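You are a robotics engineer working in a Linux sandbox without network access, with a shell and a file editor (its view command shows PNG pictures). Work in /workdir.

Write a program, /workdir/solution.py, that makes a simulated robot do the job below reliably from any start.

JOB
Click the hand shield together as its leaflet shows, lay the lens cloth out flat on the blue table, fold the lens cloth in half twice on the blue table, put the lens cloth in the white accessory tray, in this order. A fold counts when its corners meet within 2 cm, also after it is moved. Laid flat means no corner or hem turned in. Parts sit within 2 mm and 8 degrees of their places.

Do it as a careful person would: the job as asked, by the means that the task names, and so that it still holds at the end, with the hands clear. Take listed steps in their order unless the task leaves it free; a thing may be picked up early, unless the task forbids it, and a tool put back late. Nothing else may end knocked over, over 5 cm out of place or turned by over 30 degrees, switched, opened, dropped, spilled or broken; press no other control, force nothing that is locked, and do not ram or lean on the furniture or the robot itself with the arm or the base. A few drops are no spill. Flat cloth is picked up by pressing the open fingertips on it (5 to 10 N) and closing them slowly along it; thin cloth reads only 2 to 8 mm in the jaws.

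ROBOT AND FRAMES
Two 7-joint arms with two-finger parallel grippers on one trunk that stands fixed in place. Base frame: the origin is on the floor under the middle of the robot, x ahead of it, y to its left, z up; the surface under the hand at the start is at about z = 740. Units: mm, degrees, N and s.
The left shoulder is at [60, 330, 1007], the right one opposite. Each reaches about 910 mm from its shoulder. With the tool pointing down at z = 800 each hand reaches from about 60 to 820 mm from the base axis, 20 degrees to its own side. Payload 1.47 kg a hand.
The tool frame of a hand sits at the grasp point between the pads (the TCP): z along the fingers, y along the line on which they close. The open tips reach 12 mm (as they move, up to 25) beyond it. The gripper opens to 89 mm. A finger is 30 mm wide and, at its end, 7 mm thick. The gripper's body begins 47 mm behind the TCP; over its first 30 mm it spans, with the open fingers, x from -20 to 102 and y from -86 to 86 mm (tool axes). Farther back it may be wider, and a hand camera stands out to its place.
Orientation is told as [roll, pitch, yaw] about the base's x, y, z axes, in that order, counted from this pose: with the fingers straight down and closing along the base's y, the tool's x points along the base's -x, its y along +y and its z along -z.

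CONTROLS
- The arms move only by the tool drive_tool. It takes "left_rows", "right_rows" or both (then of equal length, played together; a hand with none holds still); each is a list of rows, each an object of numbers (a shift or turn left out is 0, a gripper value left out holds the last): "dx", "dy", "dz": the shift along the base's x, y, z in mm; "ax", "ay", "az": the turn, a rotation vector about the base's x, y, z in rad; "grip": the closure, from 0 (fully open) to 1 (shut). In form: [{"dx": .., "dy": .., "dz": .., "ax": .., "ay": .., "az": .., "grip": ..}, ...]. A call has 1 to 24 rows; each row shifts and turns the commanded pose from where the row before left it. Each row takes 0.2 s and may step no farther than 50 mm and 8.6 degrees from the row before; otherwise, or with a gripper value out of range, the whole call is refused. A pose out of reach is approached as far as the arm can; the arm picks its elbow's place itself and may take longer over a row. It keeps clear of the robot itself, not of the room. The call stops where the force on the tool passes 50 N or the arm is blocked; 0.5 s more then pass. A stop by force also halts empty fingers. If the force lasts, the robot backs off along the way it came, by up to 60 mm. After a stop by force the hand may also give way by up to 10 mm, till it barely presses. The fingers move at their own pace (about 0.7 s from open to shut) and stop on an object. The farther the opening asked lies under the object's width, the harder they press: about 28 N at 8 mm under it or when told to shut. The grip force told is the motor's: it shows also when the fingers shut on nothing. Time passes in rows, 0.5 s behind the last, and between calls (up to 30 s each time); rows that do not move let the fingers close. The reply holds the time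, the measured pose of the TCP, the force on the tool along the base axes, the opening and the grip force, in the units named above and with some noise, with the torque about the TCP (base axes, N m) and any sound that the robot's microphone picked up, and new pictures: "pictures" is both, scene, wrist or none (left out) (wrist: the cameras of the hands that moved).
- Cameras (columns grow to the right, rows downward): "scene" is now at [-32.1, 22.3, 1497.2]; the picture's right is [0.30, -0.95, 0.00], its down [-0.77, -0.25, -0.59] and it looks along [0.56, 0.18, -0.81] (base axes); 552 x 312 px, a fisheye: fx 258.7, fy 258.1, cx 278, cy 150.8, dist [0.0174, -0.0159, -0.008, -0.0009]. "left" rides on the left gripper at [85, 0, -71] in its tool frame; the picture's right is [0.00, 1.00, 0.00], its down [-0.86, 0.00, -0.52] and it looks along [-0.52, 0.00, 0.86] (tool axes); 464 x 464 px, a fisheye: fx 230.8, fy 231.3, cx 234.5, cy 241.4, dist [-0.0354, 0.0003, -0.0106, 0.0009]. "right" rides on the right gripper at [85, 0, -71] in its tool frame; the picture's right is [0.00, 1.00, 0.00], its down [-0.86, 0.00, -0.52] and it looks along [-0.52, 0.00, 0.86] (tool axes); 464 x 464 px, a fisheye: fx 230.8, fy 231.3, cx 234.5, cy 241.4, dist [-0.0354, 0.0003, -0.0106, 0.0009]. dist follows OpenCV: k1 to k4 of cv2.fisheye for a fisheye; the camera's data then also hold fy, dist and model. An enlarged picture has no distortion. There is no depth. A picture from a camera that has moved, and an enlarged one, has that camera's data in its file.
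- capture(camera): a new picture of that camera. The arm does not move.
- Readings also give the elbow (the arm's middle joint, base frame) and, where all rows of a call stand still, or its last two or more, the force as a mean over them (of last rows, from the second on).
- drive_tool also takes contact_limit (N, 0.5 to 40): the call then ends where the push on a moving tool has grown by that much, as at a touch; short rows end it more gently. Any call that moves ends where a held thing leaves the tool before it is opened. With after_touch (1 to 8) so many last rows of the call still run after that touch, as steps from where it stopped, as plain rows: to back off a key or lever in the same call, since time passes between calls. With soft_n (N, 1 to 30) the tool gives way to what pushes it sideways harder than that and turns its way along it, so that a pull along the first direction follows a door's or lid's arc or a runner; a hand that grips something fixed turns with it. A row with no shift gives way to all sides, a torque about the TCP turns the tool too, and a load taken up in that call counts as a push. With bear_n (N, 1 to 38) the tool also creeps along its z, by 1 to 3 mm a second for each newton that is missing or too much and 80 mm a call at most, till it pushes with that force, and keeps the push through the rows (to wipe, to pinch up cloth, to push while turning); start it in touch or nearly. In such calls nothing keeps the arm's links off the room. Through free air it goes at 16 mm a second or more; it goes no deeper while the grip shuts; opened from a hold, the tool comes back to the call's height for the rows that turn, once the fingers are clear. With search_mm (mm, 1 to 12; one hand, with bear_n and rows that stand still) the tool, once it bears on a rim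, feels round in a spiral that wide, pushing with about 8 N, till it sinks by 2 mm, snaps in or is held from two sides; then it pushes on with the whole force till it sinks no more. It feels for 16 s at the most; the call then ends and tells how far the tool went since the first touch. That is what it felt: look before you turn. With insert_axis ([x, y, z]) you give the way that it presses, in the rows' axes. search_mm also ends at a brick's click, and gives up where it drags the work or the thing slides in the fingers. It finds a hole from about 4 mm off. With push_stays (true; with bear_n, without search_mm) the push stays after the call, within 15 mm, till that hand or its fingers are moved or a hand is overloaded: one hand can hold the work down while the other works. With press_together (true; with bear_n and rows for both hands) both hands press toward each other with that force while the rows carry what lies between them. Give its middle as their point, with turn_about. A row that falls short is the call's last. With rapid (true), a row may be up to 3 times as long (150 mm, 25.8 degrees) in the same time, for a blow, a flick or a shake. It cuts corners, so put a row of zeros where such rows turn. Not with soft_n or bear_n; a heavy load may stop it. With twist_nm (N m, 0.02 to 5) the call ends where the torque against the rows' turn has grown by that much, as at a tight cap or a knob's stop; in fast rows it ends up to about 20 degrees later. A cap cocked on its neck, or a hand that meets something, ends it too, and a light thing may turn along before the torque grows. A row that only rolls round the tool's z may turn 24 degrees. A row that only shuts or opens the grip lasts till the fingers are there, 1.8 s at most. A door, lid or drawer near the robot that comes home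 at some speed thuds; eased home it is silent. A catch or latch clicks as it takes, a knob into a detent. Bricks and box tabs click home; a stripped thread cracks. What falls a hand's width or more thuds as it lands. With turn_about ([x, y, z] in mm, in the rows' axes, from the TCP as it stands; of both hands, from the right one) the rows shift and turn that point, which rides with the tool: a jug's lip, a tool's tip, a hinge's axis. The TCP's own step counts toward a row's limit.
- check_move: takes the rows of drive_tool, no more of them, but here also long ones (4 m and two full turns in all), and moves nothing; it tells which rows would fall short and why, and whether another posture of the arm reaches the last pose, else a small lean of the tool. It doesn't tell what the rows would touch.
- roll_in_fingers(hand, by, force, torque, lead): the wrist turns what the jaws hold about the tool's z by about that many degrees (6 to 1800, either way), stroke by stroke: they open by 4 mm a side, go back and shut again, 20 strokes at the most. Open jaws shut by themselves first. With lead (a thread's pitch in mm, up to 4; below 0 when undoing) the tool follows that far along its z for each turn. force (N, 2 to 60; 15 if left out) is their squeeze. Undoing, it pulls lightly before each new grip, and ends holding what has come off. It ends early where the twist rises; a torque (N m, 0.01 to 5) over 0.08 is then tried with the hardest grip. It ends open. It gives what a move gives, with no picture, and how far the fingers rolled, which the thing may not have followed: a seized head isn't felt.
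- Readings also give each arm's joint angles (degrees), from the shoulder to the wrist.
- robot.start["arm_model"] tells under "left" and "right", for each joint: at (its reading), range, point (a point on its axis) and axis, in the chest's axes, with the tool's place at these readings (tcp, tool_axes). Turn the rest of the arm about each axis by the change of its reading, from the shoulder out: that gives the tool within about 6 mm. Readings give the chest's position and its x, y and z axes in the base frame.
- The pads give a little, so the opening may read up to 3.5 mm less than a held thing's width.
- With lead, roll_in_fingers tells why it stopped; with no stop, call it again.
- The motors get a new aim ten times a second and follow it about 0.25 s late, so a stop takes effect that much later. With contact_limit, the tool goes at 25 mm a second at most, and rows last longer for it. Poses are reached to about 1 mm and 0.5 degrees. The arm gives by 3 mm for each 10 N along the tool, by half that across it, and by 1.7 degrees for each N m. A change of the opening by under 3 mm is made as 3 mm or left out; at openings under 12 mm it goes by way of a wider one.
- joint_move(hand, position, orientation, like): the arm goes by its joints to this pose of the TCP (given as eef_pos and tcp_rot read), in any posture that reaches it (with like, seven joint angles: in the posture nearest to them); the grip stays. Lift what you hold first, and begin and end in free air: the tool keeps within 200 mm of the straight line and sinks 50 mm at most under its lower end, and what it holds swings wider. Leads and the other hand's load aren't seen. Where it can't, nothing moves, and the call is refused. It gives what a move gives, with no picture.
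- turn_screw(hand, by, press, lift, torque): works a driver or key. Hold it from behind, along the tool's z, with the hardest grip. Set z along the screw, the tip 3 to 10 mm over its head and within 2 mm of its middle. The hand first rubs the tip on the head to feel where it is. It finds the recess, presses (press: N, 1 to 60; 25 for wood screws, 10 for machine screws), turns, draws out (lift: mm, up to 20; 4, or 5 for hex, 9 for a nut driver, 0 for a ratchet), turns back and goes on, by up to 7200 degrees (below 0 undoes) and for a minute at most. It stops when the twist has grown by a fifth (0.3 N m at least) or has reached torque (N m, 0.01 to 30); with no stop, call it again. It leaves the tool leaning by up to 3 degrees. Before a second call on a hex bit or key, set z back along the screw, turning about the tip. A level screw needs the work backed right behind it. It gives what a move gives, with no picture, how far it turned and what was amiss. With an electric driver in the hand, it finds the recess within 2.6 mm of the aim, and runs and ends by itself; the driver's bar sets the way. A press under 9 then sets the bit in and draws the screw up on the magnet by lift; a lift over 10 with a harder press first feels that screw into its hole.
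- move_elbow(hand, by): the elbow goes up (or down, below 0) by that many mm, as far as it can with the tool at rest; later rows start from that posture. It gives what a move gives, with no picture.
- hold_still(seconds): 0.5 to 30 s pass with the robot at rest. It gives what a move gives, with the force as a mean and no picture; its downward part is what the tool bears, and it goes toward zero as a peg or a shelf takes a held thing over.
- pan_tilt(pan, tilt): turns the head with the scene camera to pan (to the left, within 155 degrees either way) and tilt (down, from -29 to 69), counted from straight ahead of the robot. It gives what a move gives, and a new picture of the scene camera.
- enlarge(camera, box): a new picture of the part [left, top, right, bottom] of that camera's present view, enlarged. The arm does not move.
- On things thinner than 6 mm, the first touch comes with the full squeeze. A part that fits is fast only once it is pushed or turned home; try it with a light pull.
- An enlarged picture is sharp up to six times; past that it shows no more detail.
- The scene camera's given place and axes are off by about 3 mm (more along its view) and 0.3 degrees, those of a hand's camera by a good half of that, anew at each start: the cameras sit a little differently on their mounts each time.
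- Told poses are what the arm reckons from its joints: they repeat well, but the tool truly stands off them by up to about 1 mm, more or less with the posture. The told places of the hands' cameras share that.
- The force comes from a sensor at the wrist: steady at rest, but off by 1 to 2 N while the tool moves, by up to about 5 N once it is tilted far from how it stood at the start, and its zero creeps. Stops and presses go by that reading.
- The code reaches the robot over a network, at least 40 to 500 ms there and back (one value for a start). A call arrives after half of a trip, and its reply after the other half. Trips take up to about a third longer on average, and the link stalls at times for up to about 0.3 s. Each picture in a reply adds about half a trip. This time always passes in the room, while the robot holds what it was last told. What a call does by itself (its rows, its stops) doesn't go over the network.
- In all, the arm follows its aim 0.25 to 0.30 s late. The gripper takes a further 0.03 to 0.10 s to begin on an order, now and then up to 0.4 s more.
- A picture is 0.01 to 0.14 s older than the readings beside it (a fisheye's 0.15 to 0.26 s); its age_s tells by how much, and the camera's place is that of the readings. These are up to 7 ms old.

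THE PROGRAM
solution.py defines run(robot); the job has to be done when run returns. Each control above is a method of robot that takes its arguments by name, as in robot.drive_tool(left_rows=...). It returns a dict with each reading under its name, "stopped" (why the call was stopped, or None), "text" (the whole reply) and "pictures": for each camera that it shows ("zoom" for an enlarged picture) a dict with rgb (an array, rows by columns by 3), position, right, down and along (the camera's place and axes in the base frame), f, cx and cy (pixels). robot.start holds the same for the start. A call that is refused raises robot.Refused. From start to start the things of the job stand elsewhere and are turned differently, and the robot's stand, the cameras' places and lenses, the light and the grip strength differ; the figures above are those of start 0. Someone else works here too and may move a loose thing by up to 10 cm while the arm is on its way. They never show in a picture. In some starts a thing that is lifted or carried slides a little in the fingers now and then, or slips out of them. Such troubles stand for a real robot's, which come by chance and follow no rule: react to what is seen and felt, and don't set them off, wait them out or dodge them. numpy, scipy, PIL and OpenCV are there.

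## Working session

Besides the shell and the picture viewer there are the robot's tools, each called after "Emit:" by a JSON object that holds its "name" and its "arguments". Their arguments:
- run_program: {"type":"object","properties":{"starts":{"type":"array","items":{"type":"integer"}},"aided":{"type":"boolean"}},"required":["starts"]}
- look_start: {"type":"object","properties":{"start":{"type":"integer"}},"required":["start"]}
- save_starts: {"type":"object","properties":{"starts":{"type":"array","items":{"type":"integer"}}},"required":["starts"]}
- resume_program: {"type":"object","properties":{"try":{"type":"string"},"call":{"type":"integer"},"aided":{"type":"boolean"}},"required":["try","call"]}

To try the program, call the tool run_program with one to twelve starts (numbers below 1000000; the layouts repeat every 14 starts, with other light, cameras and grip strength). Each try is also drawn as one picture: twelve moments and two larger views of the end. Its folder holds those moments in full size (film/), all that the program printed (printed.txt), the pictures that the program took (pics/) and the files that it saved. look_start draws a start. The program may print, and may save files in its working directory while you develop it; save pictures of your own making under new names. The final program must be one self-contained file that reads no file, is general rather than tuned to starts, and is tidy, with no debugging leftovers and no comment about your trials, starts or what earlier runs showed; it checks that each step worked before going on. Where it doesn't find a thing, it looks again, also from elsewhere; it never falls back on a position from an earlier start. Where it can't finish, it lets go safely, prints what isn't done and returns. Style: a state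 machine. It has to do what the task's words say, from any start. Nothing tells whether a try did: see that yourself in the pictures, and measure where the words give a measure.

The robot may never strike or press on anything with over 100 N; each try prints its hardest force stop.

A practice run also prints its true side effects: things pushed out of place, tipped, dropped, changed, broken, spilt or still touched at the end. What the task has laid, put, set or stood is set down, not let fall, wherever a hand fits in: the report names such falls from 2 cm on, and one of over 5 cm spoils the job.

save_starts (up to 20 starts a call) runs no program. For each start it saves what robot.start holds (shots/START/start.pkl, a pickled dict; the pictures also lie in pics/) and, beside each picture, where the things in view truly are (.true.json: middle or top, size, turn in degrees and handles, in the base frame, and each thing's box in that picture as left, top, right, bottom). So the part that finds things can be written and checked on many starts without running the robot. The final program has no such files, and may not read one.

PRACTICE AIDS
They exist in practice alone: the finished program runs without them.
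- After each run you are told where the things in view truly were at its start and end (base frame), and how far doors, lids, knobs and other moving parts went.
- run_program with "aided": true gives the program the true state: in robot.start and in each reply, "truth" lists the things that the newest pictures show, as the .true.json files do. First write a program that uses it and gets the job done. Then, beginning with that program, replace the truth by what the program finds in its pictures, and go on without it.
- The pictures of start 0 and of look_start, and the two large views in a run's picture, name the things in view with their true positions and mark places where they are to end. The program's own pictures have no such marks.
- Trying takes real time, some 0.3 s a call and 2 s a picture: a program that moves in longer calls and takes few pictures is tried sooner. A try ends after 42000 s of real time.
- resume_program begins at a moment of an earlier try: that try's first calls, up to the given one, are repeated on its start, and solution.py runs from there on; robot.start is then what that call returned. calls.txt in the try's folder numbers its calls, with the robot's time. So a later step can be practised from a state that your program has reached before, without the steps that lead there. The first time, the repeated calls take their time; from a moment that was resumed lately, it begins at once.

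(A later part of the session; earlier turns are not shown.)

```bash
cd /workdir/dev; cat cloth0.py; cat vis.py
```

```text
# ---------------------------------------------------------------- seeing the cloth

SIDE = 300.0


def yellow(rgb):
    r, g, b = shades(rgb)
    return (g - b > 0.16 * g + 4) & (g > 0.7 * r) & (r > 0.95 * g) & ((g - b > 0.36 * g) | (r > 245))


def across(way):
    """A quarter turn to the right."""
    return np.array([way[1], -way[0]])


class Shape:
    """The cloth's outline in a plan."""

    def __init__(self, plan, allowed=True, glare=6.0):
        self.plan = plan
        r, g, b = shades(plan.rgb)
        washed_out = (r - b > -8) & (np.minimum(r, g) > max(205, 0.94 * np.percentile(g, 98))) & (glare > 10)
        sure = biggest(ndimage.binary_opening((yellow(plan.rgb) | washed_out) & plan.seen & allowed, iterations=2))
        pale = (((r - b > 4) & (g > 0.7 * r)) | (np.minimum(r, g) > 248)) & plan.seen & allowed
        self.mask = ndimage.binary_fill_holes(ndimage.binary_dilation(sure, iterations=int(glare / plan.step), mask=pale | sure))
        self.area = self.mask.sum() * plan.step ** 2
        if self.area < 200:
            raise Trouble("the cloth is not in view")
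        contours = cv2.findContours(self.mask.astype(np.uint8), cv2.RETR_EXTERNAL, cv2.CHAIN_APPROX_NONE)[0]
        self.outline = plan.place(max(contours, key=len)[:, 0])
        self.middle = self.centre_of(self.mask)

    def centre_of(self, mask):
        return np.array([self.plan.x[mask].mean(), self.plan.y[mask].mean()])

    def within(self, point, radius):
        return self.mask & (np.hypot(self.plan.x - point[0], self.plan.y - point[1]) < radius)

    def extreme(self, way, near=(0, 0), radius=np.inf):
        """The point of the outline that lies farthest along a way."""
        distance = np.linalg.norm(self.outline - near, axis=1)
        points = self.outline[distance <= max(radius, distance.min() + 10)]
        return points[np.argmax(points @ way)]

    def hem(self, way, point):
        """The point on the hem that faces this way, abreast of a point near it."""
        out, aside = np.array([way, across(way)]) @ (self.outline - point).T
        near = (np.abs(out) < 25) & (np.abs(aside) < 15)
        if not near.any():
            raise Trouble("a hem is not where it should be")
        return point + np.median(out[near]) * way

    def inward(self, tip):
        return unit(self.centre_of(self.within(tip, 45)) - tip)

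    def gap(self, point):
        """How far a point lies outside the cloth."""
        return max(0.0, -cv2.pointPolygonTest(self.outline.astype(np.float32), tuple(map(float, point)), True))

    def rectangle(self):
        """The corners of the rectangle on which the sides lie: near right, near left, far left, far right."""
        slant = wrap(cv2.minAreaRect(self.outline.astype(np.float32))[2], 90)
        for _ in range(3):
            axes = np.array([heading(slant), heading(slant + 90)])
            local = (self.outline - self.middle) @ axes.T
            ends, turns, weights = np.zeros((2, 2)), [], []
            for k, j in np.ndindex(2, 2):
                along, out = local[:, 1 - k], local[:, k]
                side = (np.abs(along) < 0.7 * np.abs(along).max()) & ((2 * j - 1) * out > 0.5 * ((2 * j - 1) * out).max())
                if side.sum() < 10:
                    raise Trouble("the cloth has no four sides")
                ends[k, j] = np.median(out[side])
                turns.append(np.polyfit(along[side], out[side], 1)[0] * (2 * k - 1))
                weights.append(float(side.sum()) ** 2)
            slant += math.degrees(np.average(turns, weights=weights))
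        return np.array([self.middle + [ends[0, i], ends[1, j]] @ axes for i, j in ((0, 0), (0, 1), (1, 1), (1, 0))])

    def misfit(self, corners):
        """How far the cloth stays short of a rectangle's corners and sides, and how far it sticks out of it."""
        sides = [self.gap(a + s * (b - a)) for a, b in zip(corners, np.roll(corners, 1, 0)) for s in np.linspace(0.15, 0.85, 12)]
        out = -min(cv2.pointPolygonTest(corners.astype(np.float32), tuple(map(float, p)), True) for p in self.outline[::3])
        return max(self.gap(corner) for corner in corners), max(sides), out

    def middles(self, corners):
        """The points of the right and the left side that lie halfway between the near and the far hem."""
        axes = np.array([unit(corners[3] - corners[0]), unit(corners[1] - corners[0])])
        ahead, aside = axes @ (self.outline - corners[0]).T
        depth, width, _ = measures(corners)
        points = []
        for inside in (aside, width - aside):
            lane = np.abs(inside - 30) < 15
            half = (np.median(ahead[lane & (ahead < depth / 2)]) + np.median(ahead[lane & (ahead > depth / 2)])) / 2
            points.append(corners[0] + [half, np.median(aside[(np.abs(ahead - half) < 25) & (inside < 40)])] @ axes)
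        return points

    def foothold(self, target, opening, yaw, lean, allowed):
        """The place nearest to the target at which the low edges of both fingertips stand on the cloth."""
        plan = self.plan
        reach = int((opening / 2 + 16) / plan.step)
        grid = np.moveaxis(np.mgrid[-reach:reach + 1, -reach:reach + 1], 0, 2) * plan.step
        ahead, aside = grid @ heading(yaw - 180) * np.sign(lean), grid @ heading(yaw + 90)
        cost = np.where(self.mask & allowed, np.hypot(plan.x - target[0], plan.y - target[1]), np.inf)
        for finger in (aside - opening / 2, -aside - opening / 2):
            sole = ((ahead >= -2) & (ahead <= 6) & (finger >= -2) & (finger <= 7)).astype(np.float32)
            cover = cv2.filter2D(self.mask.astype(np.float32), -1, sole / sole.sum(), borderType=cv2.BORDER_CONSTANT)
            cost += 90 * np.maximum(0.92 - cover, 0)
        cell = np.unravel_index(cost.argmin(), cost.shape)
        if np.isinf(cost[cell]):
            raise Trouble("the fingertips find no room on the cloth")
        return np.array([plan.x[cell], plan.y[cell]])


def measures(corners):
    """A rectangle's depth, width and slant."""
    return length(corners[3] - corners[0]), length(corners[1] - corners[0]), bearing(corners[3] - corners[0])


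class OpenCorner:
    """Where the layers of the folded cloth end at its open corner, from a close view."""

    def __init__(self, shape, outward):
        plan, self.outward = shape.plan, outward
        sigma, millimetre = 0.45 / plan.step, round(1 / plan.step)
        xx, yy, xy = (ndimage.gaussian_filter(plan.rgb.astype(np.float32), (sigma, sigma, 0), order=order)
                      for order in ((2, 0, 0), (0, 2, 0), (1, 1, 0)))
        hems = (np.abs(xx + yy) / 2 + np.hypot((xx - yy) / 2, xy)).sum(2)
        layer = biggest(ndimage.binary_opening(shape.mask & (hems < 2.6 * np.median(hems[shape.mask])), iterations=millimetre))
        if not layer.any():
            raise Trouble("the top layer is not to be made out")
        spots = np.column_stack([plan.x[layer], plan.y[layer]])
        tip = spots[np.argmax(spots @ outward)]
        sides = np.array([heading(bearing(outward) + side) for side in (-45, 45)])
        beyond = ((spots[np.linalg.norm(spots - tip, axis=1) < 30] - tip) @ sides.T).max(0)
        self.curl = max(0.0, beyond.sum() * math.sqrt(0.5) - 4)
        self.top = tip + 2 * outward + (beyond @ sides if self.curl else 0)
        out = shape.outline @ outward
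        peaks = shape.outline[(out == ndimage.maximum_filter1d(out, 6 * millimetre + 1, mode="wrap")) & (out > out.max() - 24)]
        self.lower = [peak for peak in peaks if 5 < length(peak - self.top) < 45]

    @property
    def scatter(self):
        """How far apart the corners lie."""
        corners = [self.top - 2.5 * self.curl * self.outward, *(self.lower or [self.top])]
        return max(length(a - b) for a in corners for b in corners)


# ---------------------------------------------------------------- handling cloth

TIP = 25.0
WRIST_REACH = 622.0


def stance(tip, yaw, lean=0.0, toward=0.0):
    """How a hand stands: the middle of its fingertips, its yaw, and its lean as a vector."""
    return np.r_[tip, yaw, lean * heading(toward)]


def shifted(place, dx=0.0, dy=0.0, dz=0.0):
    return place + [dx, dy, dz, 0, 0, 0]


def axes_at(place):
    return tool(place[3], length(place[4:]), bearing(place[4:]))


def azimuth(arm, point):
    return bearing(np.asarray(point[:2]) - arm.model.shoulder[:2])


def wrist_distance(arm, tip, along):
    flange = tip - 272 * along - arm.model.shoulder
    return length(flange - 76 * unit(flange - along * (flange @ along)))


def pose_at(arm, place):
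    """The tool's position and axes for a stance, leant outward as far as the reach asks for."""
    best = None
    for extra in range(70):
        axes = axes_at(place + np.r_[0, 0, 0, 0, extra * heading(azimuth(arm, place))])
        distance = wrist_distance(arm, place[:3], axes[:, 2])
        if best is None or distance < best[0] - 0.3:
            best = distance, axes
        if distance <= WRIST_REACH:
            break
    return place[:3] - TIP * best[1][:, 2], best[1]


def tip_of(arm):
    return arm.aim + TIP * arm.aim_axes[:, 2]


def stance_from(tip, axes, yaw):
    """The stance with these axes, its yaw told within half a turn of this one."""
    lean, toward = math.degrees(math.acos(min(1, -axes[2, 2]))), bearing(axes[:, 2])
    upright = turn(at(heading(toward - 90), 0), -lean) @ axes[:, 0]
    return stance(tip, yaw + wrap(bearing(upright) + 180 - yaw), lean, toward)


def stance_of(arm, yaw=230.0):
    return stance_from(tip_of(arm), arm.aim_axes, yaw)


def footing(arm, contact, yaw, lean):
    """The stance in which the low edge of the fingertips stands on the contact. A positive lean raises the camera."""
    ways = [(yaw, lean)]
    if lean > 0:  # for more reach, it leans farther and then turns outward
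        swing = np.clip(wrap(azimuth(arm, contact) + 180 - yaw), -15, 15)
        ways += [(yaw, more) for more in range(lean + 1, 49)] + [(yaw + share * swing, 48) for share in np.linspace(0, 1, 16)]
    for yaw, lean in ways:
        place = stance(at(contact, TABLE) + 14 * np.sign(lean) * tool(yaw, lean, yaw - 180)[:, 0], yaw, lean, yaw - 180)
        if wrist_distance(arm, place[:3], axes_at(place)[:, 2]) <= WRIST_REACH - 1:
            break
    return place


def sideways(arm, point, opening=0.0, tilt=0.0):
    """The stance that points in from the hand's own side, one finger over the other, the lower fingertip at the point.

    The tilt raises the camera of the left hand.
    """
    axes = turn([0, 1, 0], -tilt * (arm.side > 0)) @ tool(180, 43 + 2 * arm.side, 180 + 90 * arm.side)
    lower = -np.sign(axes[2, 1]) * axes[:, 1]
    return stance_from(point - opening / 2 * lower + shortening(opening) * axes[:, 2], axes, 180)


def follow(paths, speed=220.0, opening=None, **options):
    """Take each hand through its stances, the hands in step."""
    plan = {arm: [] for arm in paths}
    last = {arm: stance_of(arm, path[0][3]) for arm, path in paths.items()}
    for goals in zip(*paths.values()):
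        legs = {arm: goal - last[arm] for arm, goal in zip(paths, goals)}
        count = max(math.ceil(max(length(leg[:3]) / (0.2 * speed), length(leg[3:]) / 7.8, 1)) for leg in legs.values())
        for share in np.arange(1, count + 1) / count:
            poses = {arm: pose_at(arm, last[arm] + share * leg) for arm, leg in legs.items()}
            parts = max(math.ceil(max(length(position - arm.aim) / 49.5, length(rotvec(axes @ arm.aim_axes.T)) / 0.148, 1))
                        for arm, (position, axes) in poses.items())
            for arm, pose in poses.items():
                plan[arm] += arm.rows(*pose, opening, count=parts)
        last = dict(zip(paths, goals))
    return next(iter(paths)).rig.drive(plan, **options)


def shortening(opening):
    """How far the fingertips draw back as they open."""
    return TIP - np.interp(opening, [0, 28, 51, 63, 75, 88], [24.7, 25.2, 22.9, 20.6, 17.6, 12.6])


def poised(place, opening, height=4.0):
    """The stance that holds the opened fingertips so high over their place."""
    return shifted(place, *(shortening(opening) * axes_at(place)[:, 2] + height * UP))


def press(plan, force):
    """Bear down on the table while the rows play."""
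    next(iter(plan)).rig.drive(plan, bear_n=force, insert_axis=[0, 0, -1])


def press_evenly(arms, force):
    """Bear down with open fingers, and tilt each hand until its two fingertips share the load."""
    unloaded = {arm: (arm.force, arm.torque) for arm in arms}
    press({arm: 3 * [{}] for arm in arms}, force)
    for _ in range(2):
        plan = {}
        for arm, (no_force, no_torque) in unloaded.items():
            load, side = arm.force - no_force, unit(at(arm.axes[:, 1], 0))
            axis = np.cross(UP, side)
            off_centre = ((TABLE - arm.position[2]) * (load @ side) - (arm.torque - no_torque) @ axis) / max(load[2], 4)
            if abs(off_centre) > 3:
                plan[arm] = arm.rows(axes=turn(axis, np.clip(-off_centre / (0.9 * arm.opening), -1, 1)) @ arm.aim_axes) + 3 * [{}]
        if plan:
            press({arm: plan.get(arm, []) for arm in arms}, force)


def reaches(arm, point):
    """Whether the hand can stand on a point of the table."""
    place = footing(arm, point, 180 + azimuth(arm, point), 47)
    return wrist_distance(arm, place[:3], axes_at(place)[:, 2]) <= WRIST_REACH + 3


def has_cloth(arm):
    return 0.25 < arm.opening < 20 and arm.reading("grasp_force") > 1


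def settle(places, opening):
    """Bring the opened fingertips down to just over their places."""
    follow({arm: [poised(place, opening, 28), poised(place, opening)] for arm, place in places.items()}, opening=opening)


def shut(arms):
    arms[0].rig.drive({arm: [{"grip": 1.0}, {}] for arm in arms})


def pinch(places, opening):
    """Press the open fingertips on the cloth, close them along it and lift a little: the hands that have got too little."""
    arms = list(places)
    settle(places, opening)
    press_evenly(arms, 8)
    with suppress(Slip):
        shut(arms)
        arms[0].rig.drive({arm: arm.rows(arm.aim + 12 * UP, count=2) for arm in arms})
    for arm in arms:
        arm.sync()
    return [arm for arm in arms if arm.opening < 1.2]


def rub(arm, place, shift, spin, firmly=False):
    """Press on the cloth with open fingers, and move what they stand on."""
    force = 8 if firmly else 3
    follow({arm: [shifted(place, dz=60)]}, opening=76)
    settle({arm: place}, 76)
    if firmly:
        press_evenly([arm], force)
    else:
        press({arm: 3 * [{}]}, force)
    with suppress(Slip):
        press({arm: arm.rows(arm.aim + at(shift, 0), turn(UP, spin) @ arm.aim_axes, speed=min(20 + length(shift), 90)) + [{}]}, force)
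        arm.move(arm.aim + 15 * UP)
    arm.move(arm.aim + 30 * UP)


def let_go(arms, opening=26.0):
    """Open a little, draw the fingers off along themselves and rise."""
    arms[0].rig.drive({arm: arm.rows(opening=opening) + [{}] + arm.rows(arm.aim - 30 * arm.aim_axes[:, 2], speed=80)
                       + arm.rows(arm.aim + 40 * UP) for arm in arms})


def slip_off(arms):
    """Open a little, draw the fingers out to their own sides and rise."""
    arms[0].rig.drive({arm: arm.rows(arm.aim + 6 * UP, opening=18) + [{}] + arm.rows(arm.aim + [0, 40 * arm.side, 14], speed=80)
                       + arm.rows(arm.aim + 70 * UP) for arm in arms})


def look_over(arm, point, height):
    """Hold the hand's camera high over a point."""
    for lean in (6, 12, 20, 28, 36):
        axes = tool(180, lean, 0)
        position = at(point, TABLE + height) - axes @ CAMERA_IN_TOOL + [0.7 * height * math.tan(math.radians(8 - lean)), 0, 0]
        if wrist_distance(arm, position + TIP * axes[:, 2], axes[:, 2]) <= WRIST_REACH:
            break
    arm.travel(position, axes)
    return arm.look()


# ---------------------------------------------------------------- finding rigid things

def shades(rgb):
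    return np.moveaxis(cv2.GaussianBlur(rgb.astype(np.float32), (0, 0), 0.6), 2, 0)


def cyan(rgb):
    r, g, b = shades(rgb)
    return (g + b) / 2 - r


def green(rgb):
    r, g, b = shades(rgb)
    return np.minimum(g - r, 1.5 * (g - b))


def amber(rgb):
    """Yellow, also where it is overexposed to white."""
    r, g, b = shades(rgb)
    return np.maximum(np.minimum(r, g) - b, 2.5 * (np.minimum(r, g) - 195))


def not_red(rgb):
    r, g, _ = shades(rgb)
    return np.minimum(g - r, 0)


def dull(rgb):
    r, g, _ = shades(rgb)
    return g - 1.5 * r


def black(rgb):
    return -shades(rgb).max(0)


def red(rgb):
    r, g, b = shades(rgb)
    return r > 1.4 * np.maximum(g, b) + 5


def colours(pic, points):
    """Red, green and blue where the picture shows these points."""
    pixels = project(pic, points)
    return [ndimage.map_coordinates(shade, pixels.T[::-1], order=1) for shade in shades(pic["rgb"])]


def biggest(mask):
    labels, count = ndimage.label(mask)
    return labels == 1 + np.bincount(labels.ravel())[1:].argmax() if count else mask


def hull(mask):
    """The mask with its dents and holes filled."""
    points = cv2.findNonZero(mask.astype(np.uint8))
    return mask if points is None else cv2.fillConvexPoly(mask.astype(np.uint8), cv2.convexHull(points), 1) > 0


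def oblong(plan, mask):
    """The corners of the smallest oblong round a mask of the plan."""
    return plan.place(cv2.boxPoints(cv2.minAreaRect(cv2.findNonZero(mask.astype(np.uint8)))))


def block(x, y, z, bevel=0.0):
    """The corners of a box with these spans, its edges cut back by bevel."""
    corners = np.array([[a, b, c] for a in x for b in y for c in z], float)
    inward = np.sign(corners.mean(0) - corners) * bevel
    return np.concatenate([corners + inward * (1 - keep) for keep in np.eye(3)]) if bevel else corners


def slab(long, wide, low, high):
    return block((-long / 2, long / 2), (-wide / 2, wide / 2), (low, high))


def edge(a, b, outward, spacing=1.5):
    """Samples along a straight edge, as rows of point, direction and outward vector."""
    a, b = np.array(a, float), np.array(b, float)
    count = max(1, int(length(b - a) / spacing))
    return np.array([[a + (k + 0.5) / count * (b - a), unit(b - a), outward] for k in range(count)], float)


def edge_marks(pic, image, edges, pose, reach):
    """Where the image falls most steeply across each edge sample: pixels, normals and the fall."""
    here = project(pic, pose(edges[:, 0]))
    along, outward = (project(pic, pose(edges[:, 0] + 0.1 * edges[:, k])) - here for k in (1, 2))
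    normal = along[:, ::-1] * [-1, 1] / np.maximum(np.linalg.norm(along, axis=1), 1e-9)[:, None]
    normal *= np.sign((normal * outward).sum(1))[:, None]
    steps = np.arange(-reach - 2, reach + 2.01, 0.25)
    spots = here[:, None] + steps[:, None] * normal[:, None]
    profile = ndimage.map_coordinates(image, [spots[..., 1], spots[..., 0]], order=1, mode="nearest")
    fall = -4 * ndimage.gaussian_filter1d(profile, 2.5, order=1, mode="nearest")[:, 8:-8]
    return here + steps[8:-8][fall.argmax(1), None] * normal, normal, fall.max(1)


def align(views, edges_of, pose, free, reaches, least=3.0):
    """Move a model's edges onto those in the (picture, image) views: the pose, and the share that fits."""
    def moved(values):
        by = np.zeros(6)
        by[list(free)] = values
        return pose.nudged(by)

    def misses(values):
        trial = moved(values)
        return strong * np.concatenate([((project(pic, trial(edges[:, 0])) - pixels) * normal).sum(1)
                                        for pic, edges, pixels, normal, _ in marks])

    for reach in reaches:
        marks = []
        for pic, image in views:
            edges = edges_of(pic, pose)
            marks.append((pic, edges, *edge_marks(pic, image, edges, pose, reach)))
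        strong = np.concatenate([mark[4] > least for mark in marks])
        found = optimize.least_squares(lambda values: np.r_[misses(values), 0.02 * values], np.zeros(len(free)),
                                       loss="cauchy", f_scale=reach / 5, max_nfev=20)
        pose = moved(found.x)
    return pose, float(np.mean(strong & (np.abs(found.fun[:len(strong)]) < reaches[-1] / 2)))


class Model:
    """A rigid thing made of convex blocks, with the shade that sets it off. A glowing rim makes it look so many mm nearer."""

    def __init__(self, name, shade, blocks, gap=0.0, glow=0.0):
        self.name, self.shade, self.blocks, self.gap, self.glow = name, shade, blocks, gap, glow
        self.size = np.concatenate(blocks).max(0) * [2, 2, 1]

    def edges(self, pic, pose):
        """Samples of the outline that this camera sees."""
        eye = pose.inverse()(pic["position"])
        view = frame(-eye, np.cross(eye, [0.3, 1, 0.1]))
        def flatten(points):
            local = (points - eye) @ view
            return (100 * local[..., :2] / local[..., 2:]).astype(np.float32)
        outlines = [corners[cv2.convexHull(flatten(corners), returnPoints=False).ravel()] for corners in self.blocks]
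        samples = []
        for outline in outlines:
            others = [flatten(other) for other in outlines if other is not outline]
            for a, b in zip(outline, np.roll(outline, 1, 0)):
                outward = unit(np.cross(a - eye, b - eye))
                samples += [s for s in edge(a, b, outward * np.sign(outward @ (a - outline.mean(0))))
                            if abs(s[0, 0]) >= self.gap / 2
                            and all(cv2.pointPolygonTest(other, flatten(s[0]).tolist(), True) < -0.3 for other in others)]
        return np.array(samples)

    def fit(self, pic, pose, free=(0, 1, 5), reaches=(8, 4, 2, 1.5), front=np.inf):
        """The pose and the share of the outline that fits; with front, of so many mm at the +x end alone."""
        def edges_of(view, trial):
            edges = self.edges(view, trial)
            return edges[edges[:, 0, 0] > self.size[0] / 2 - front]
        scale = pic["f"] / length(pic["position"] - pose.origin)
        return align([(pic, self.shade(pic["rgb"]))], edges_of, pose, free, [max(2, r * scale) for r in reaches])

    def stances(self, guess):
        """The ways in which it may rest at a guessed place, each with the freedoms that this leaves."""
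        yield guess, (0, 1, 5)

    def locate(self, pic, *guesses):
        """The best fit near the guesses. A tilted, raised or sunken pose is taken only where it fits clearly better."""
        fits = []
        resting = [(*self.fit(pic, stance, free, (11, 7, 3, 1.5)), free) for guess in guesses for stance, free in self.stances(guess)]
        for pose, share, free in sorted(resting, key=lambda fit: -fit[1])[:2]:
            best = share
            for nearer in (0, 16, -14):
                if best > 0.85:
                    break
                start = Pose(pose.origin + nearer * unit(pic["position"] - pose.origin), pose.axes)
                loose, loose_share = self.fit(pic, self.fit(pic, start, free, (9, 4))[0], range(6), (4, 3, 2, 1.5))
                if loose_share > best + 0.08:
                    best, found = loose_share, Pose(loose.origin - self.glow * unit(pic["position"] - loose.origin), loose.axes)
            if best > share and ((pose.inverse() @ found).tilt > 5 or abs(found.origin[2] - pose.origin[2]) > (3 if best > 0.9 else 6)):
                pose = found
            fits.append((best - 0.08 * (best > share), pose, best))
        return max(fits, key=lambda fit: fit[0])[1:]

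    def guesses(self, plan, allowed, count=3):
        """The level poses at which the plan shows this thing's oblong best."""
        image = self.shade(plan.rgb)
        middle = (np.array(image.shape[::-1]) - 1) / 2
        best, best_yaw = np.zeros(image.shape), np.zeros(image.shape)
        for yaw in range(0, 180, 6):
            spin = cv2.getRotationMatrix2D(tuple(middle), -yaw, 1)
            turned = cv2.warpAffine(image, spin, image.shape[::-1], borderMode=cv2.BORDER_REPLICATE)
            sides = []
            for axis in (0, 1):
                half, span = round(self.size[axis] / 2 / plan.step), round(0.9 * self.size[1 - axis] / plan.step)
                slope = np.clip(ndimage.gaussian_filter1d(turned, 0.8, axis, order=1), -15, 15)
                sides += [np.roll(ndimage.uniform_filter1d(ndimage.maximum_filter1d(s * slope, 4, axis), span, 1 - axis), s * half, axis)
                          for s in (-1, 1)]
            score = cv2.warpAffine(np.mean(sides, 0) + np.min(sides, 0), spin, image.shape[::-1], flags=cv2.WARP_INVERSE_MAP)
            best_yaw[score > best] = yaw
            best = np.maximum(best, score)
        best = ndimage.gaussian_filter(best, 1.0) * (allowed & plan.seen)
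        poses = []
        for _ in range(count):
            cell = np.unravel_index(best.argmax(), best.shape)
            if best[cell] < 4:
                break
            poses.append(level([plan.x[cell], plan.y[cell]], plan.z - self.size[2], best_yaw[cell]))
            best[np.hypot(plan.x - plan.x[cell], plan.y - plan.y[cell]) < 35] = 0
        return poses


class GripModel(Model):
    """The grip has a foot at one end, and may have fallen on its side."""

    def stances(self, guess):
        for yaw in (guess.yaw, guess.yaw + 180):
            upright = level(guess.origin, guess.origin[2], yaw)
            yield upright, (0, 1, 5)
            for roll in (90, -90):
                for middle in (12, 30):
                    yield upright.nudged([0, 0, 14, roll, 0, 0]).nudged([0, 0, -middle, 0, 0, 0]), (0, 2, 4)


def calibrate(arm):
    """Find the hand camera's colour cast and dimness from the grey gripper, and its true place from the open fingers."""
    half = arm.opening / 2
    edges = np.concatenate([e for s in (-1, 1) for e in (
        edge([15, s * (half + 7.29), -2], [15, s * (half + 7.29), 9], [0, s, 0], 0.6),
        edge([14, s * (half + 3.5), 12.55], [14, s * (half + 6), 12.55], UP, 0.2),
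        edge([-11, s * half, 11.98], [11, s * half, 11.98], UP, 1),
        edge([-15.06, s * half, -12], [-15.06, s * half, 7], [-1, 0, 0], 1))])
    arm.lens, views = arm.rig.capture(arm.name), []
    body = arm.lens["rgb"][395:440, 150:320].reshape(-1, 3)
    grey = body[body.max(1) <= max(249, np.percentile(body.max(1), 5))].mean(0) + 1
    arm.gains = np.minimum(max(grey.max(), 195) / grey, 6)
    for box in ([95, 270, 175, 350], [294, 270, 374, 350]):
        pic = mounted(arm.rig.enlarge(arm.name, box), Pose(np.zeros(3)))
        views.append((pic, -60 * np.log(shades(pic["rgb"] * arm.gains).max(0) + 20)))
    guesses = [(np.zeros(3), 40)] + [(corner, 14) for corner in block((-1, 2), (-1.2, 1.2), (-3.5, 0.5))]
    fingers, share = max((align(views, lambda pic, pose: edges, Pose(guess), (0, 1, 2), (reach, 8, 4, 2), 1.5) for guess, reach in guesses),
                         key=lambda fit: fit[1])
    if share > 0.28 and length(fingers.origin) < 9:
        arm.eye = CAMERA_IN_TOOL - fingers.origin + [0.35, 0.1, -2.2]


CLEAR = Model("clear cover glass", cyan, [slab(108.4, 51.4, 0, 3)], glow=2)
FILTER = Model("dark green filter glass", green, [slab(108, 51, 2.5, 3)])
RETAINER = Model("yellow retainer", amber, [slab(108.3, 51.3, 0, 12)])
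GRIP = GripModel("black grip", black, [block((-55, 55), (-14, 14), (20, 42), 4.5), block((15, 55), (-14.2, 14.2), (0, 20)),
                                       block((-32, -20), (-6, 6), (0, 20))])
HOLDER = Model("window holder", not_red, [slab(115.2, 58.2, 18.2, 18.5)], gap=40)
SHELL = Model("red shell", lambda rgb: -not_red(rgb), [slab(259, 204, 28.5, 29)])
SOCKET = Model("grip socket", dull, [slab(47.2, 35.2, 0, 9.5)])
```

```bash
cd /workdir/dev; cat asm.py; cat res.py; cat pv.py
```

```text
# ---------------------------------------------------------------- the hand shield

FLIP = np.diag([1.0, -1.0, -1.0])
BOARD = TABLE + 10
SHELL_FLOOR = BOARD + 3
CLEARANCE = BOARD + 48
HOVER = 5.0


class Part:
    """A part of the shield: the height at which it waits, how it lies in the fingers and where it goes."""

    def __init__(self, model, mount, rest, seat, depth, ahead=0.0, play=(1.9, 3.0), snaps=False):
        self.model, self.mount, self.rest, self.play, self.snaps = model, mount, rest, play, snaps
        self.width = model.size[1] - 0.3
        self.seat = Pose([-ahead, 0, seat])
        self.hold = Pose([-ahead, 0, depth], FLIP)
        self.rim = mount.size[2] + 0.2 - seat


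PARTS = (Part(CLEAR, HOLDER, BOARD + 8, 5.5, 20.5),
         Part(FILTER, HOLDER, BOARD + 8, 8.5, 20.5),
         Part(CLEAR, HOLDER, BOARD + 8, 11.5, 20.5),
         Part(RETAINER, HOLDER, BOARD, 15, 27.8, play=(2.8, 4.0), snaps=True),
         Part(GRIP, SOCKET, BOARD, 0, 47, ahead=35, play=(8.0, 8.0), snaps=True))


def raised(pose, by):
    return Pose(pose.origin + by * UP, pose.axes)


def is_green(pic, pose):
    r, g, b = np.median(colours(pic, square(pose.origin, 12, pose.origin[2])), axis=1)
    return g > 1.25 * max(r, b)


def handy(arm, hands, bias=0.0):
    """Of several poses of the tool, the one for which the wrist turns least."""
    return min(hands, key=lambda hand: abs(wrap(hand.yaw - bearing(hand.origin - arm.model.shoulder) - bias)))


class Shield:
    """Finding the shield's parts and putting them in."""

    def __init__(self, rig):
        self.rig, self.todo = rig, list(PARTS)
        self.middle = self.spot_shell()
        self.arm, self.helper = (rig.left, rig.right) if self.middle[1] > 110 else (rig.right, rig.left)
        self.mounts, self.overview, self.emptied, self.surveys = {}, None, [], 0
        self.found = self.held = None
        self.homes, self.tare, self.seated = {}, 0.0, False

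    @property
    def part(self):
        return self.todo[0]

    @property
    def place(self):
        """Where the present part belongs."""
        return self.mounts[self.part.mount] @ self.part.seat

    @property
    def rest(self):
        """The height at which the present part waits, as this arm reckons heights."""
        return self.part.rest + self.mounts[HOLDER].origin[2] - SHELL_FLOOR

    @property
    def outline(self):
        """The corners of the shell."""
        return self.mounts[SOCKET](SHELL.blocks[0] + [54, 0, 0])

    @property
    def holding(self):
        return self.held is not None and self.arm.holds(self.part.width)

    def spot_shell(self):
        """The middle of the red shell, as the head sees it."""
        for pan in (None, 15, -15, 40):
            if pan is not None:
                for arm in self.rig.arms:
                    arm.park()
                self.rig.robot.pan_tilt(pan=pan, tilt=54)
            plan = Plan(self.rig.capture("scene"), (600, 100), (300, 550), BOARD + 15, 4.0)
            shell = biggest(ndimage.binary_opening(red(plan.rgb) & plan.seen, iterations=2))
            if shell.sum() * plan.step ** 2 > 38000:
                return np.array([plan.x[shell].mean(), plan.y[shell].mean()])
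        raise Trouble("the shield's shell is not in sight")

    def survey(self):
        """Look over the board from high up, each time from another place, and find the holder and the socket."""
        offset = ((-50, -85), (-90, -20), (-60, -170), (-130, -90))[self.surveys % 4]
        self.surveys += 1
        axes = tool(180, 8, 0)
        self.arm.travel(at(self.middle + offset, TABLE + 370) - axes @ CAMERA_IN_TOOL, axes, 70)
        self.overview, self.emptied = self.arm.look(), []
        plan = Plan(self.overview, self.middle, 280, SHELL_FLOOR + SHELL.size[2], 2.0)
        shell = biggest(ndimage.binary_opening(red(plan.rgb), iterations=2))
        if shell.sum() * plan.step ** 2 < 25000:
            self.middle = self.spot_shell()
            raise Trouble("the shield's shell is not where it was")
        corners = oblong(plan, shell)
        self.middle = corners.mean(0)
        yaw = bearing(max(np.diff(corners[:3], axis=0), key=length))
        floor = self.mounts[HOLDER].origin[2] if self.mounts else SHELL_FLOOR
        options = []
        for ahead in (yaw, yaw + 180):
            pose, _ = SHELL.fit(self.overview, level(self.middle, floor, ahead), reaches=(12, 6, 4, 3), front=245)
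            options.append({HOLDER: pose.nudged([46, 0, 0, 0, 0, -90 * self.arm.side]), SOCKET: pose.nudged([-54, 0, 0, 0, 0, 0])})
        self.mounts = max(options, key=lambda mounts: sum(model.fit(self.overview, pose, (0, 1), (6, 4, 3))[1]
                                                          for model, pose in mounts.items()))

    def look_down(self, target, yaw):
        """A picture from 160 mm straight over a point, with the camera toward a bearing."""
        axes = tool(yaw + 180)
        self.arm.travel(target + 160 * UP - axes @ CAMERA_IN_TOOL, axes)
        return self.arm.look()

    def move_mounts(self, model, pose):
        change = pose @ self.mounts[model].inverse()
        self.mounts = {key: change @ mount for key, mount in self.mounts.items()}

    def measure(self, model):
        """Measure the holder or the socket from above, if enough of its rim shows: the picture and that share."""
        guess = self.mounts[model]
        pic = self.look_down(guess(model.size * UP), guess.yaw)
        pose, rim = model.fit(pic, guess, (0, 1) if model is SOCKET else (0, 1, 5) if self.part.snaps else (0, 1, 2, 5))
        if rim > 0.8 and abs(pose.origin[2] - SHELL_FLOOR) < 6:
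            self.move_mounts(model, pose)
        return pic, rim

    def candidates(self):
        """Where the overview may show the present part. The first glass may lie on the holder, and then comes first."""
        part, model = self.part, self.part.model
        plan = Plan(self.overview, self.middle + [-40, -70], 340, self.rest + model.size[2], 2.0)
        allowed = plan.x > self.middle[0] - 330
        for place in self.emptied:
            allowed &= np.hypot(plan.x - place[0], plan.y - place[1]) > 25
        ranked = []
        for guess in model.guesses(plan, allowed, 4):
            pose, share = model.locate(self.overview, guess)
            mistaken = part in PARTS[:3] and is_green(self.overview, pose) != (model is FILTER)
            if share > 0.6 and (not mistaken or length(pose.origin - self.place.origin) < 45):
                middle = on_plane(self.overview, project(self.overview, pose(model.size * UP / 2)), self.rest + model.size[2] / 2)
                distance = length(middle - self.place.origin) * {PARTS[0]: 1, PARTS[2]: -1}.get(part, 0)
                ranked.append((distance / 1500 - share, Pose(pose.origin + middle - pose(model.size * UP / 2), pose.axes)))
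        return [pose for _, pose in sorted(ranked, key=lambda item: item[0])]

    def find(self):
        """Look at the candidates from nearby, and measure the one that is the part."""
        part, model = self.part, self.part.model
        if part.mount is SOCKET:
            self.measure(SOCKET)
        for pose in self.candidates():
            centre = pose(model.size * UP / 2)
            hand = self.grasp(level(centre, self.rest, pose.yaw) if model is not GRIP else pose)
            if max(arm.model.ease(hand) for arm in self.rig.arms) < 0:
                continue
            guesses = [level(centre, self.rest, pose.yaw)]
            if model is not GRIP and length(centre - self.place.origin) < 70:
                rim = self.place.origin[2] + part.rim
                guesses.append(level(on_plane(self.overview, project(self.overview, centre), rim + model.size[2] / 2), rim, pose.yaw))
            pic = self.look_down(centre + ([-60, 0, 10] if model is GRIP else 0), hand.yaw)
            self.found, share = model.locate(pic, *guesses)
            if share > 0.65 and self.is_part(pic, self.found):
                return
        raise Trouble(f"the {model.name} is not in sight")

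    def is_part(self, pic, pose):
        """Tell by colour what the outline leaves open: a clear glass has a blue border, and the grip is grey all over."""
        model = self.part.model
        if model is GRIP:
            shade = np.median(colours(pic, pose([[x, 0, 30] for x in range(-45, 46, 10)])), axis=1)
            return shade.max() < min(1.25 * shade.min() + 4, 150)
        if model is CLEAR:
            edges = model.edges(pic, pose)
            r, g, b = colours(pic, pose(edges[:, 0] - 1.5 * edges[:, 2]))
            return np.percentile((b - np.maximum(r, 0.8 * g)) / (b + 20), 35) > 0.05
        return model is not FILTER or is_green(pic, pose)

    def grasp(self, pose):
        """The tool's pose for taking the part where it lies."""
        turns = (0,) if self.part.model is GRIP and pose.tilt < 45 else (0, 180)
        hands = [pose.nudged([0, 0, 0, 0, 0, yaw]) @ self.part.hold.inverse() for yaw in turns]
        return handy(self.arm, hands, -35 * self.arm.side)

    def take(self, arm, hand, width):
        """Go down over a thing with the tool at this pose and shut the fingers on it."""
        along = hand.axes[:, 2]
        over = hand.origin - 45 * along
        arm.travel(at(over, max(over[2], CLEARANCE + 25)), hand.axes, width + 21)
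        self.tare = arm.force[2]
        if arm.feel(hand.origin):
            if length(arm.position - hand.origin) > 9:
                raise Trouble("the fingers came down on something")
            arm.move(arm.aim - 3.5 * along)
        elif not self.part.snaps:
            arm.drive(STILL)
            arm.home_in(hand)
        arm.drive(STILL[:1] + arm.rows(opening=width - (12 if self.part.snaps else 5)))
        if not arm.holds(width):
            raise Trouble(f"the {self.part.model.name} is not in the fingers")

    def pick(self):
        """Take the part; tells whether it is already over its seat."""
        hand = self.grasp(self.found)
        self.homes.setdefault(self.arm, hand)
        self.seated = False
        self.take(self.arm, hand, self.part.width)
        self.held = self.part.hold
        self.emptied.append(self.found.origin)
        return self.part.snaps and length(self.found.origin - self.place.origin) < 4

    def carry(self, arm, hand):
        """Lift what is held over the shell's walls and bring it above a pose of the tool."""
        height = CLEARANCE + max(self.part.hold.origin[2], 23)
        ways = self.mounts[SOCKET].inverse()([arm.aim, hand.origin])
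        if self.part.model is GRIP and ways[:, 0].max() < 10 and np.abs(ways[:, 1]).max() < 60:
            height -= 22  # it passes through the shell's open end
        arm.move(at(arm.aim, max(height, arm.aim[2])), speed=160)
        arm.travel(at(hand.origin, height), hand.axes)

    def put_back(self, arm):
        """Set down what an arm holds where that came from."""
        hand = self.homes[arm]
        self.carry(arm, hand)
        arm.move(hand.origin + 20 * UP)
        arm.feel(hand.origin - 14 * UP, 2.5)
        self.let_go(arm)

    def let_go(self, arm):
        self.held = None
        arm.drive(arm.rows(opening=arm.opening + 12) + arm.rows(arm.aim - 65 * arm.aim_axes[:, 2]))

    def stand_up(self):
        """The helper lifts the fallen grip by one end and hands it over, to be set down on its foot."""
        arm, helper, lying = self.arm, self.helper, self.found
        side_up = np.sign(lying.axes[2, 1])
        ends = [Pose([x, 13 * side_up, 21], frame(np.array([0, -side_up, 0]), UP * np.sign(x) * side_up)) for x in (-26, 35)]
        lying = Pose(lying([0, 0, 21]), turn(UP, lying.yaw) @ turn([1, 0, 0], 90 * side_up)).nudged([0, 0, -21, 0, 0, 0])
        hand = handy(helper, [lying @ end for end in ends])
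        giving = lying.inverse() @ hand
        taking = Pose([-35, 0, 47], FLIP if giving.origin[0] < 0 else DOWN).inverse()
        meetings = [level([430, 40 * arm.side], TABLE + 200, yaw + 90 * (1 + arm.side * side_up))
                    .nudged([0, 0, 0, 45 * side_up, 0, 0]) for yaw in (-25, 25)]
        meeting = max(meetings, key=lambda grip: min(helper.model.ease(grip @ giving), arm.model.ease(grip @ taking)))
        front = self.mounts[SOCKET].nudged([-116, 0, BOARD - SHELL_FLOOR, 0, 0, 0])
        self.homes = {helper: hand, arm: handy(arm, [front.nudged([0, 0, 0, 0, 0, yaw]) @ taking for yaw in (90, -90)])}
        arm.park()
        self.take(helper, hand, GRIP.size[2] + 2.5)
        helper.move(helper.aim + 90 * UP)
        giving = meeting @ giving
        helper.travel(giving.origin, giving.axes)
        self.take(arm, meeting @ taking, self.part.width)
        helper.drive(helper.rows(opening=72) + helper.rows(helper.aim - 90 * giving.axes[:, 2]))
        helper.park()
        self.put_back(arm)

    def size_up(self):
        """Bring the part over the shell's floor and see how it lies in the fingers; tells whether that will do."""
        arm, part = self.arm, self.part
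        self.carry(arm, Pose(self.mounts[SOCKET]([-part.seat.origin[0], 0, 0]), (self.place @ part.hold.inverse()).axes))
        guess = arm.pose @ part.hold
        pic = arm.look(guess(block((15 if part.model is GRIP else -65, 68), (-36, 36), (-5, 15))))
        if part.model is GRIP:
            pose, share = GRIP.fit(pic, guess, (0, 1, 2), (10, 6, 3, 1.5, 1), front=8)
        else:
            pose, share = part.model.fit(pic, guess, (0, 1, 2, 4), (8, 4, 2, 1.5, 1))
        if share < 0.35:
            return False
        self.held = arm.pose.inverse() @ pose
        slide = part.hold.inverse() @ self.held
        return abs(slide.origin[0]) < part.play[0] and abs(slide.origin[2]) < part.play[1] and slide.tilt < 3

    def line_up(self):
        """Hold the part just over the rim and compare its front end with the mount's in one picture."""
        arm, part = self.arm, self.part
        hover = raised(self.place @ self.held.inverse(), part.rim + HOVER)
        arm.drive(arm.rows(at(hover.origin, arm.aim[2]), hover.axes) + STILL[:1] + arm.rows(hover.origin + 10 * UP))
        if arm.feel(hover.origin):
            raise Trouble(f"the {part.model.name} touched before the rim")
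        arm.drive(STILL)
        mount, size = self.mounts[part.mount], part.mount.size
        pic = arm.look(mount(block((size[0] / 2 - 30, size[0] / 2 + 12), (-size[1] / 2 - 9, size[1] / 2 + 9), (0, size[2]))))
        mount, share = part.mount.fit(pic, mount, (0, 1), (4, 2, 1, 0.7), front=10)
        if share < 0.5:
            raise Trouble(f"the {part.mount.name} is not where it was")
        self.move_mounts(part.mount, mount)
        pose, share = part.model.fit(pic, arm.pose @ self.held, (0,), (1.6, 1, 0.7), front=1)
        if share > 0.5:
            self.held = arm.pose.inverse() @ pose
        if not part.snaps:  # the fingers have as little play in the holder's gaps as the glass has: share it
            self.held = self.held.nudged([-(part.hold.inverse() @ self.held).origin[0] / 2, 0, 0, 0, 0, 0])

    def enter(self):
        """Dip the near side or corner below the rim, slide it against the wall, which centres the light shell, and level."""
        arm, part, place = self.arm, self.part, self.place
        inside = part.mount.size[:2] - 7
        low = np.sign((arm.model.shoulder - place.origin) @ place.axes)[:2] * [part.snaps, 1]
        corner = Pose(at(low * inside / 2, 0) - at(part.seat.origin, 0))
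        slope = np.degrees(5 * low / inside)

        def rows(aside, tilt, speed, height=-3.5):
            moved = place.nudged([aside * low[0], aside * low[1], part.rim + height, 0, 0, 0])
            hand = moved @ corner.nudged([0, 0, 0, -tilt * slope[1], tilt * slope[0], 0]) @ corner.inverse() @ self.held.inverse()
            return arm.rows(hand.origin, hand.axes, speed=speed) + STILL[:1]

        free = arm.force, arm.torque
        arm.drive(rows(-1.5, 1, 20, HOVER) + rows(-1.5, 1, 20) + STILL[:1])
        self.ease_in(*free)
        arm.drive(rows(1.5, 1, 8) + rows(1.2, 0, 6) + STILL[:1])
        self.ease_in(*free)

    def ease_in(self, free_force, free_torque):
        """While an end of the part or a finger bears on the rim, slide lightly away from there and push on."""
        arm, axes = self.arm, self.place.axes
        slides = [1.0, 1.0, 1.4, 1.4, 1.8, 1.8]
        while arm.force[2] - free_force[2] > 2 and self.part.model is not RETAINER:
            if not slides:
                raise Trouble(f"the {self.part.model.name} does not go in")
            force = arm.force - free_force
            torque = arm.torque - free_torque + np.cross(self.held.origin[2] * UP, force)
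            slide, relief = slides.pop() * np.sign(torque @ axes[:, 1]), 0.6 * (force[2] - 1) * UP
            arm.drive(arm.rows(arm.aim + relief) + STILL[:1] + arm.rows(arm.aim + slide * axes[:, 0], speed=4) + STILL[:1]
                      + arm.rows(arm.aim - relief, speed=20) + STILL)
            self.held = self.held.nudged([-slide, 0, 0, 0, 0, 0])

    def seat(self):
        """Lower the part to its seat, and press it home if it is one that snaps in."""
        arm, part = self.arm, self.part
        depth = (self.place @ self.held.inverse()).origin[2]
        for limit in (3.0, 9.0):
            arm.feel(arm.aim - (arm.position[2] - depth + 3) * UP, limit)
            if arm.position[2] < depth + 4.5:
                break
        else:
            raise Trouble(f"the {part.model.name} jams")
        self.seated = not part.snaps or self.press()
        if not self.seated:
            raise Trouble(f"the {part.model.name} does not snap in")
        self.let_go(arm)

    def press(self):
        """Push harder step by step until it snaps; failing that sound, try whether a light pull lifts the shell."""
        arm = self.arm
        start, top = arm.position, arm.position[2]
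        push = 0.35 * unit(at(arm.model.shoulder - start, 0)) - UP  # the arm gives outward under load
        for force in (20, 29, 35, 40, 43):
            step = 0.62 * (force - arm.force[2]) * push + 0.15 * at(arm.force, 0)
            arm.drive(arm.rows(arm.aim + step, speed=30) + STILL)
            if self.rig.snapped or arm.position[2] < top - 5:
                break
        start = at(start, arm.position[2])
        arm.drive(arm.rows(start, speed=40) + STILL[:1])
        if self.rig.snapped:
            return True
        arm.drive(arm.rows(start + 6 * UP, speed=20) + 2 * STILL)
        hangs = arm.force[2] < self.tare - 1.7
        arm.feel(start, 2.5)
        return hangs

    def bed_in(self):
        """Feel whether a glass that slipped over the holder lies on its seat, and rub it round lightly if the rim has caught it."""
        arm = self.arm
        for radius in (7, 8, 9, 0):
            hand = self.place @ Pose([0, 0, self.part.model.size[2] + 25], FLIP)
            arm.travel(hand.origin + 22 * UP, hand.axes, 20)
            arm.feel(hand.origin - 3 * UP, 2.5)
            caught = arm.position[2] > hand.origin[2] + 2.8
            if caught and radius:
                spiral = [arm.aim + at(radius * min(k / 36, (48 - k) / 12) * heading(40 * k), 0) for k in range(1, 49)]
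                arm.drive([row for point in spiral for row in arm.rows(point, count=1)], bear_n=3)
            arm.move(arm.aim + 45 * UP)
            if not caught:
                return True
            self.measure(HOLDER)
        return False

    def sits(self):
        """Whether the present part is in its place: a glass leaves the rim free, the others have snapped in."""
        model = self.part.model
        pic, rim = self.measure(HOLDER)
        if not self.part.snaps:
            return rim > 0.88 and self.is_part(pic, self.place) and (self.seated or self.bed_in())
        if not (self.seated or self.rig.snapped):
            return False
        if model is GRIP:
            pic = self.look_down(self.place([0, 55, 30]), self.place.yaw)
        pose, share = model.fit(pic, self.place, reaches=(7, 4, 1.8))
        error = self.place.inverse() @ pose
        if share < 0.35 or length(error.origin) > 8 or abs(error.yaw) > 5:
            return self.rig.snapped
        self.move_mounts(self.part.mount, pose @ self.part.seat.inverse())
        return True

    def check(self):
        """Tick the present part off if it sits."""
        done = self.sits()
        if done:
            self.todo.pop(0)
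            self.homes, self.seated, self.rig.snapped = {}, False, False
        return done


# helpers for resumed runs
import json, re
def true_k(rig):
    t = truth(rig.last, 'lens cloth')
    return None if not t else np.array(t['own_corners'], float)
def resumed(robot, folder):
    global LOG_PARTS
    LOG_PARTS = False
    job = Job(robot); rig = job.rig; text = open('/workdir/runs/%s/log.txt' % folder).read()
    nums = lambda s: [float(x) for x in re.findall(r'-?[\d.]+', s)]
    for arm in rig.arms:
        v = nums(re.search('calib %s (.*)' % arm.name, text)[1]); arm.eye, arm.gains = CAMERA_IN_TOOL + v[:3], np.array(v[3:])
        arm.lens = rig.capture(arm.name)
    zone = Zone.__new__(Zone); zone.origin = SEEN['o'] = np.array(nums(re.search('zone (.*)', text)[1])); log('zone', zone.origin)
    job.tray = Tray(rig, zone); job.tray.pose = job.tray.aside; job.cloth = Cloth(rig, zone, job.tray)
    return job
# plan views of saved looks: pv.py cols half step  run:start:picnum[@u,v] ...
import sys, glob, pickle, re; sys.path[:0] = ['/workdir', '/workdir/dev']
import solution as S; S.log = lambda *a: None
from solution import *
from PIL import Image
np.set_printoptions(suppress=True, precision=1, linewidth=200)
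def zone_in(d):
    for l in open(d + '/log.txt'):
        if l.startswith('zone'): return np.array([float(x) for x in re.findall(r'[-\d.]+', l)])
    k = int(d.split('start')[-1]) % 14
    return np.array((320, 322.5) if k in (0, 2, 3, 6, 9, 10) else (370, 122.5) if k in (7, 11) else (370, 172.5))
def load(spec):
    r, s, n = spec.split(':'); d = f'/workdir/runs/{int(r):03d}_start{s}'
    f = glob.glob(f'{d}/p_{int(n):03d}_*.pkl')[0]; return (*pickle.load(open(f, 'rb')), zone_in(d), f)
def corners_of(T):
    t = next((t for t in T or [] if t['name'] == 'lens cloth'), None)
    return None if t is None else np.array(t['own_corners'])
def view(spec, half, step, mark=True):
    spec, _, c = spec.partition('@'); pic, pos, axes, op, T, o, f = load(spec)
    if c == 'raw': im = cv2.resize(pic['rgb'], (int(2 * half / step) + 1,) * 2); P = None
    else:
        c = o + [float(x) for x in c.split(',')] if c else on_plane(pic, np.array(pic['rgb'].shape[1::-1]) / 2, TABLE)[:2] if pic.get('model') != 'fisheye' else o + [160, 170]
        P = Plan(pic, c, half, TABLE + 2, step); im = P.rgb.copy()
    K = corners_of(T)
    if mark and K is not None and P:
        for i, k in enumerate(K):
            q = P.cell(on_plane(pic, project(pic, k), TABLE + 2)).astype(int); cv2.circle(im, tuple(map(int, q)), 2, [(255, 0, 0), (0, 160, 0), (0, 0, 255), (200, 0, 200)][i], -1)
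    if P: im = np.ascontiguousarray(im[::-1, ::-1])
    cv2.putText(im, spec, (3, 14), 0, 0.45, (0, 0, 0), 1); return im
def tile(ims, cols):
    h, w = max(i.shape[0] for i in ims), max(i.shape[1] for i in ims); out = np.zeros((-(-len(ims) // cols) * h, cols * w, 3), np.uint8)
    for n, im in enumerate(ims): out[n // cols * h:n // cols * h + im.shape[0], n % cols * w:n % cols * w + im.shape[1]] = im
    Image.fromarray(out).save('/workdir/pics/m.png')
if __name__ == '__main__':
    tile([view(s, float(sys.argv[2]), float(sys.argv[3])) for s in sys.argv[4:]], int(sys.argv[1]))
```

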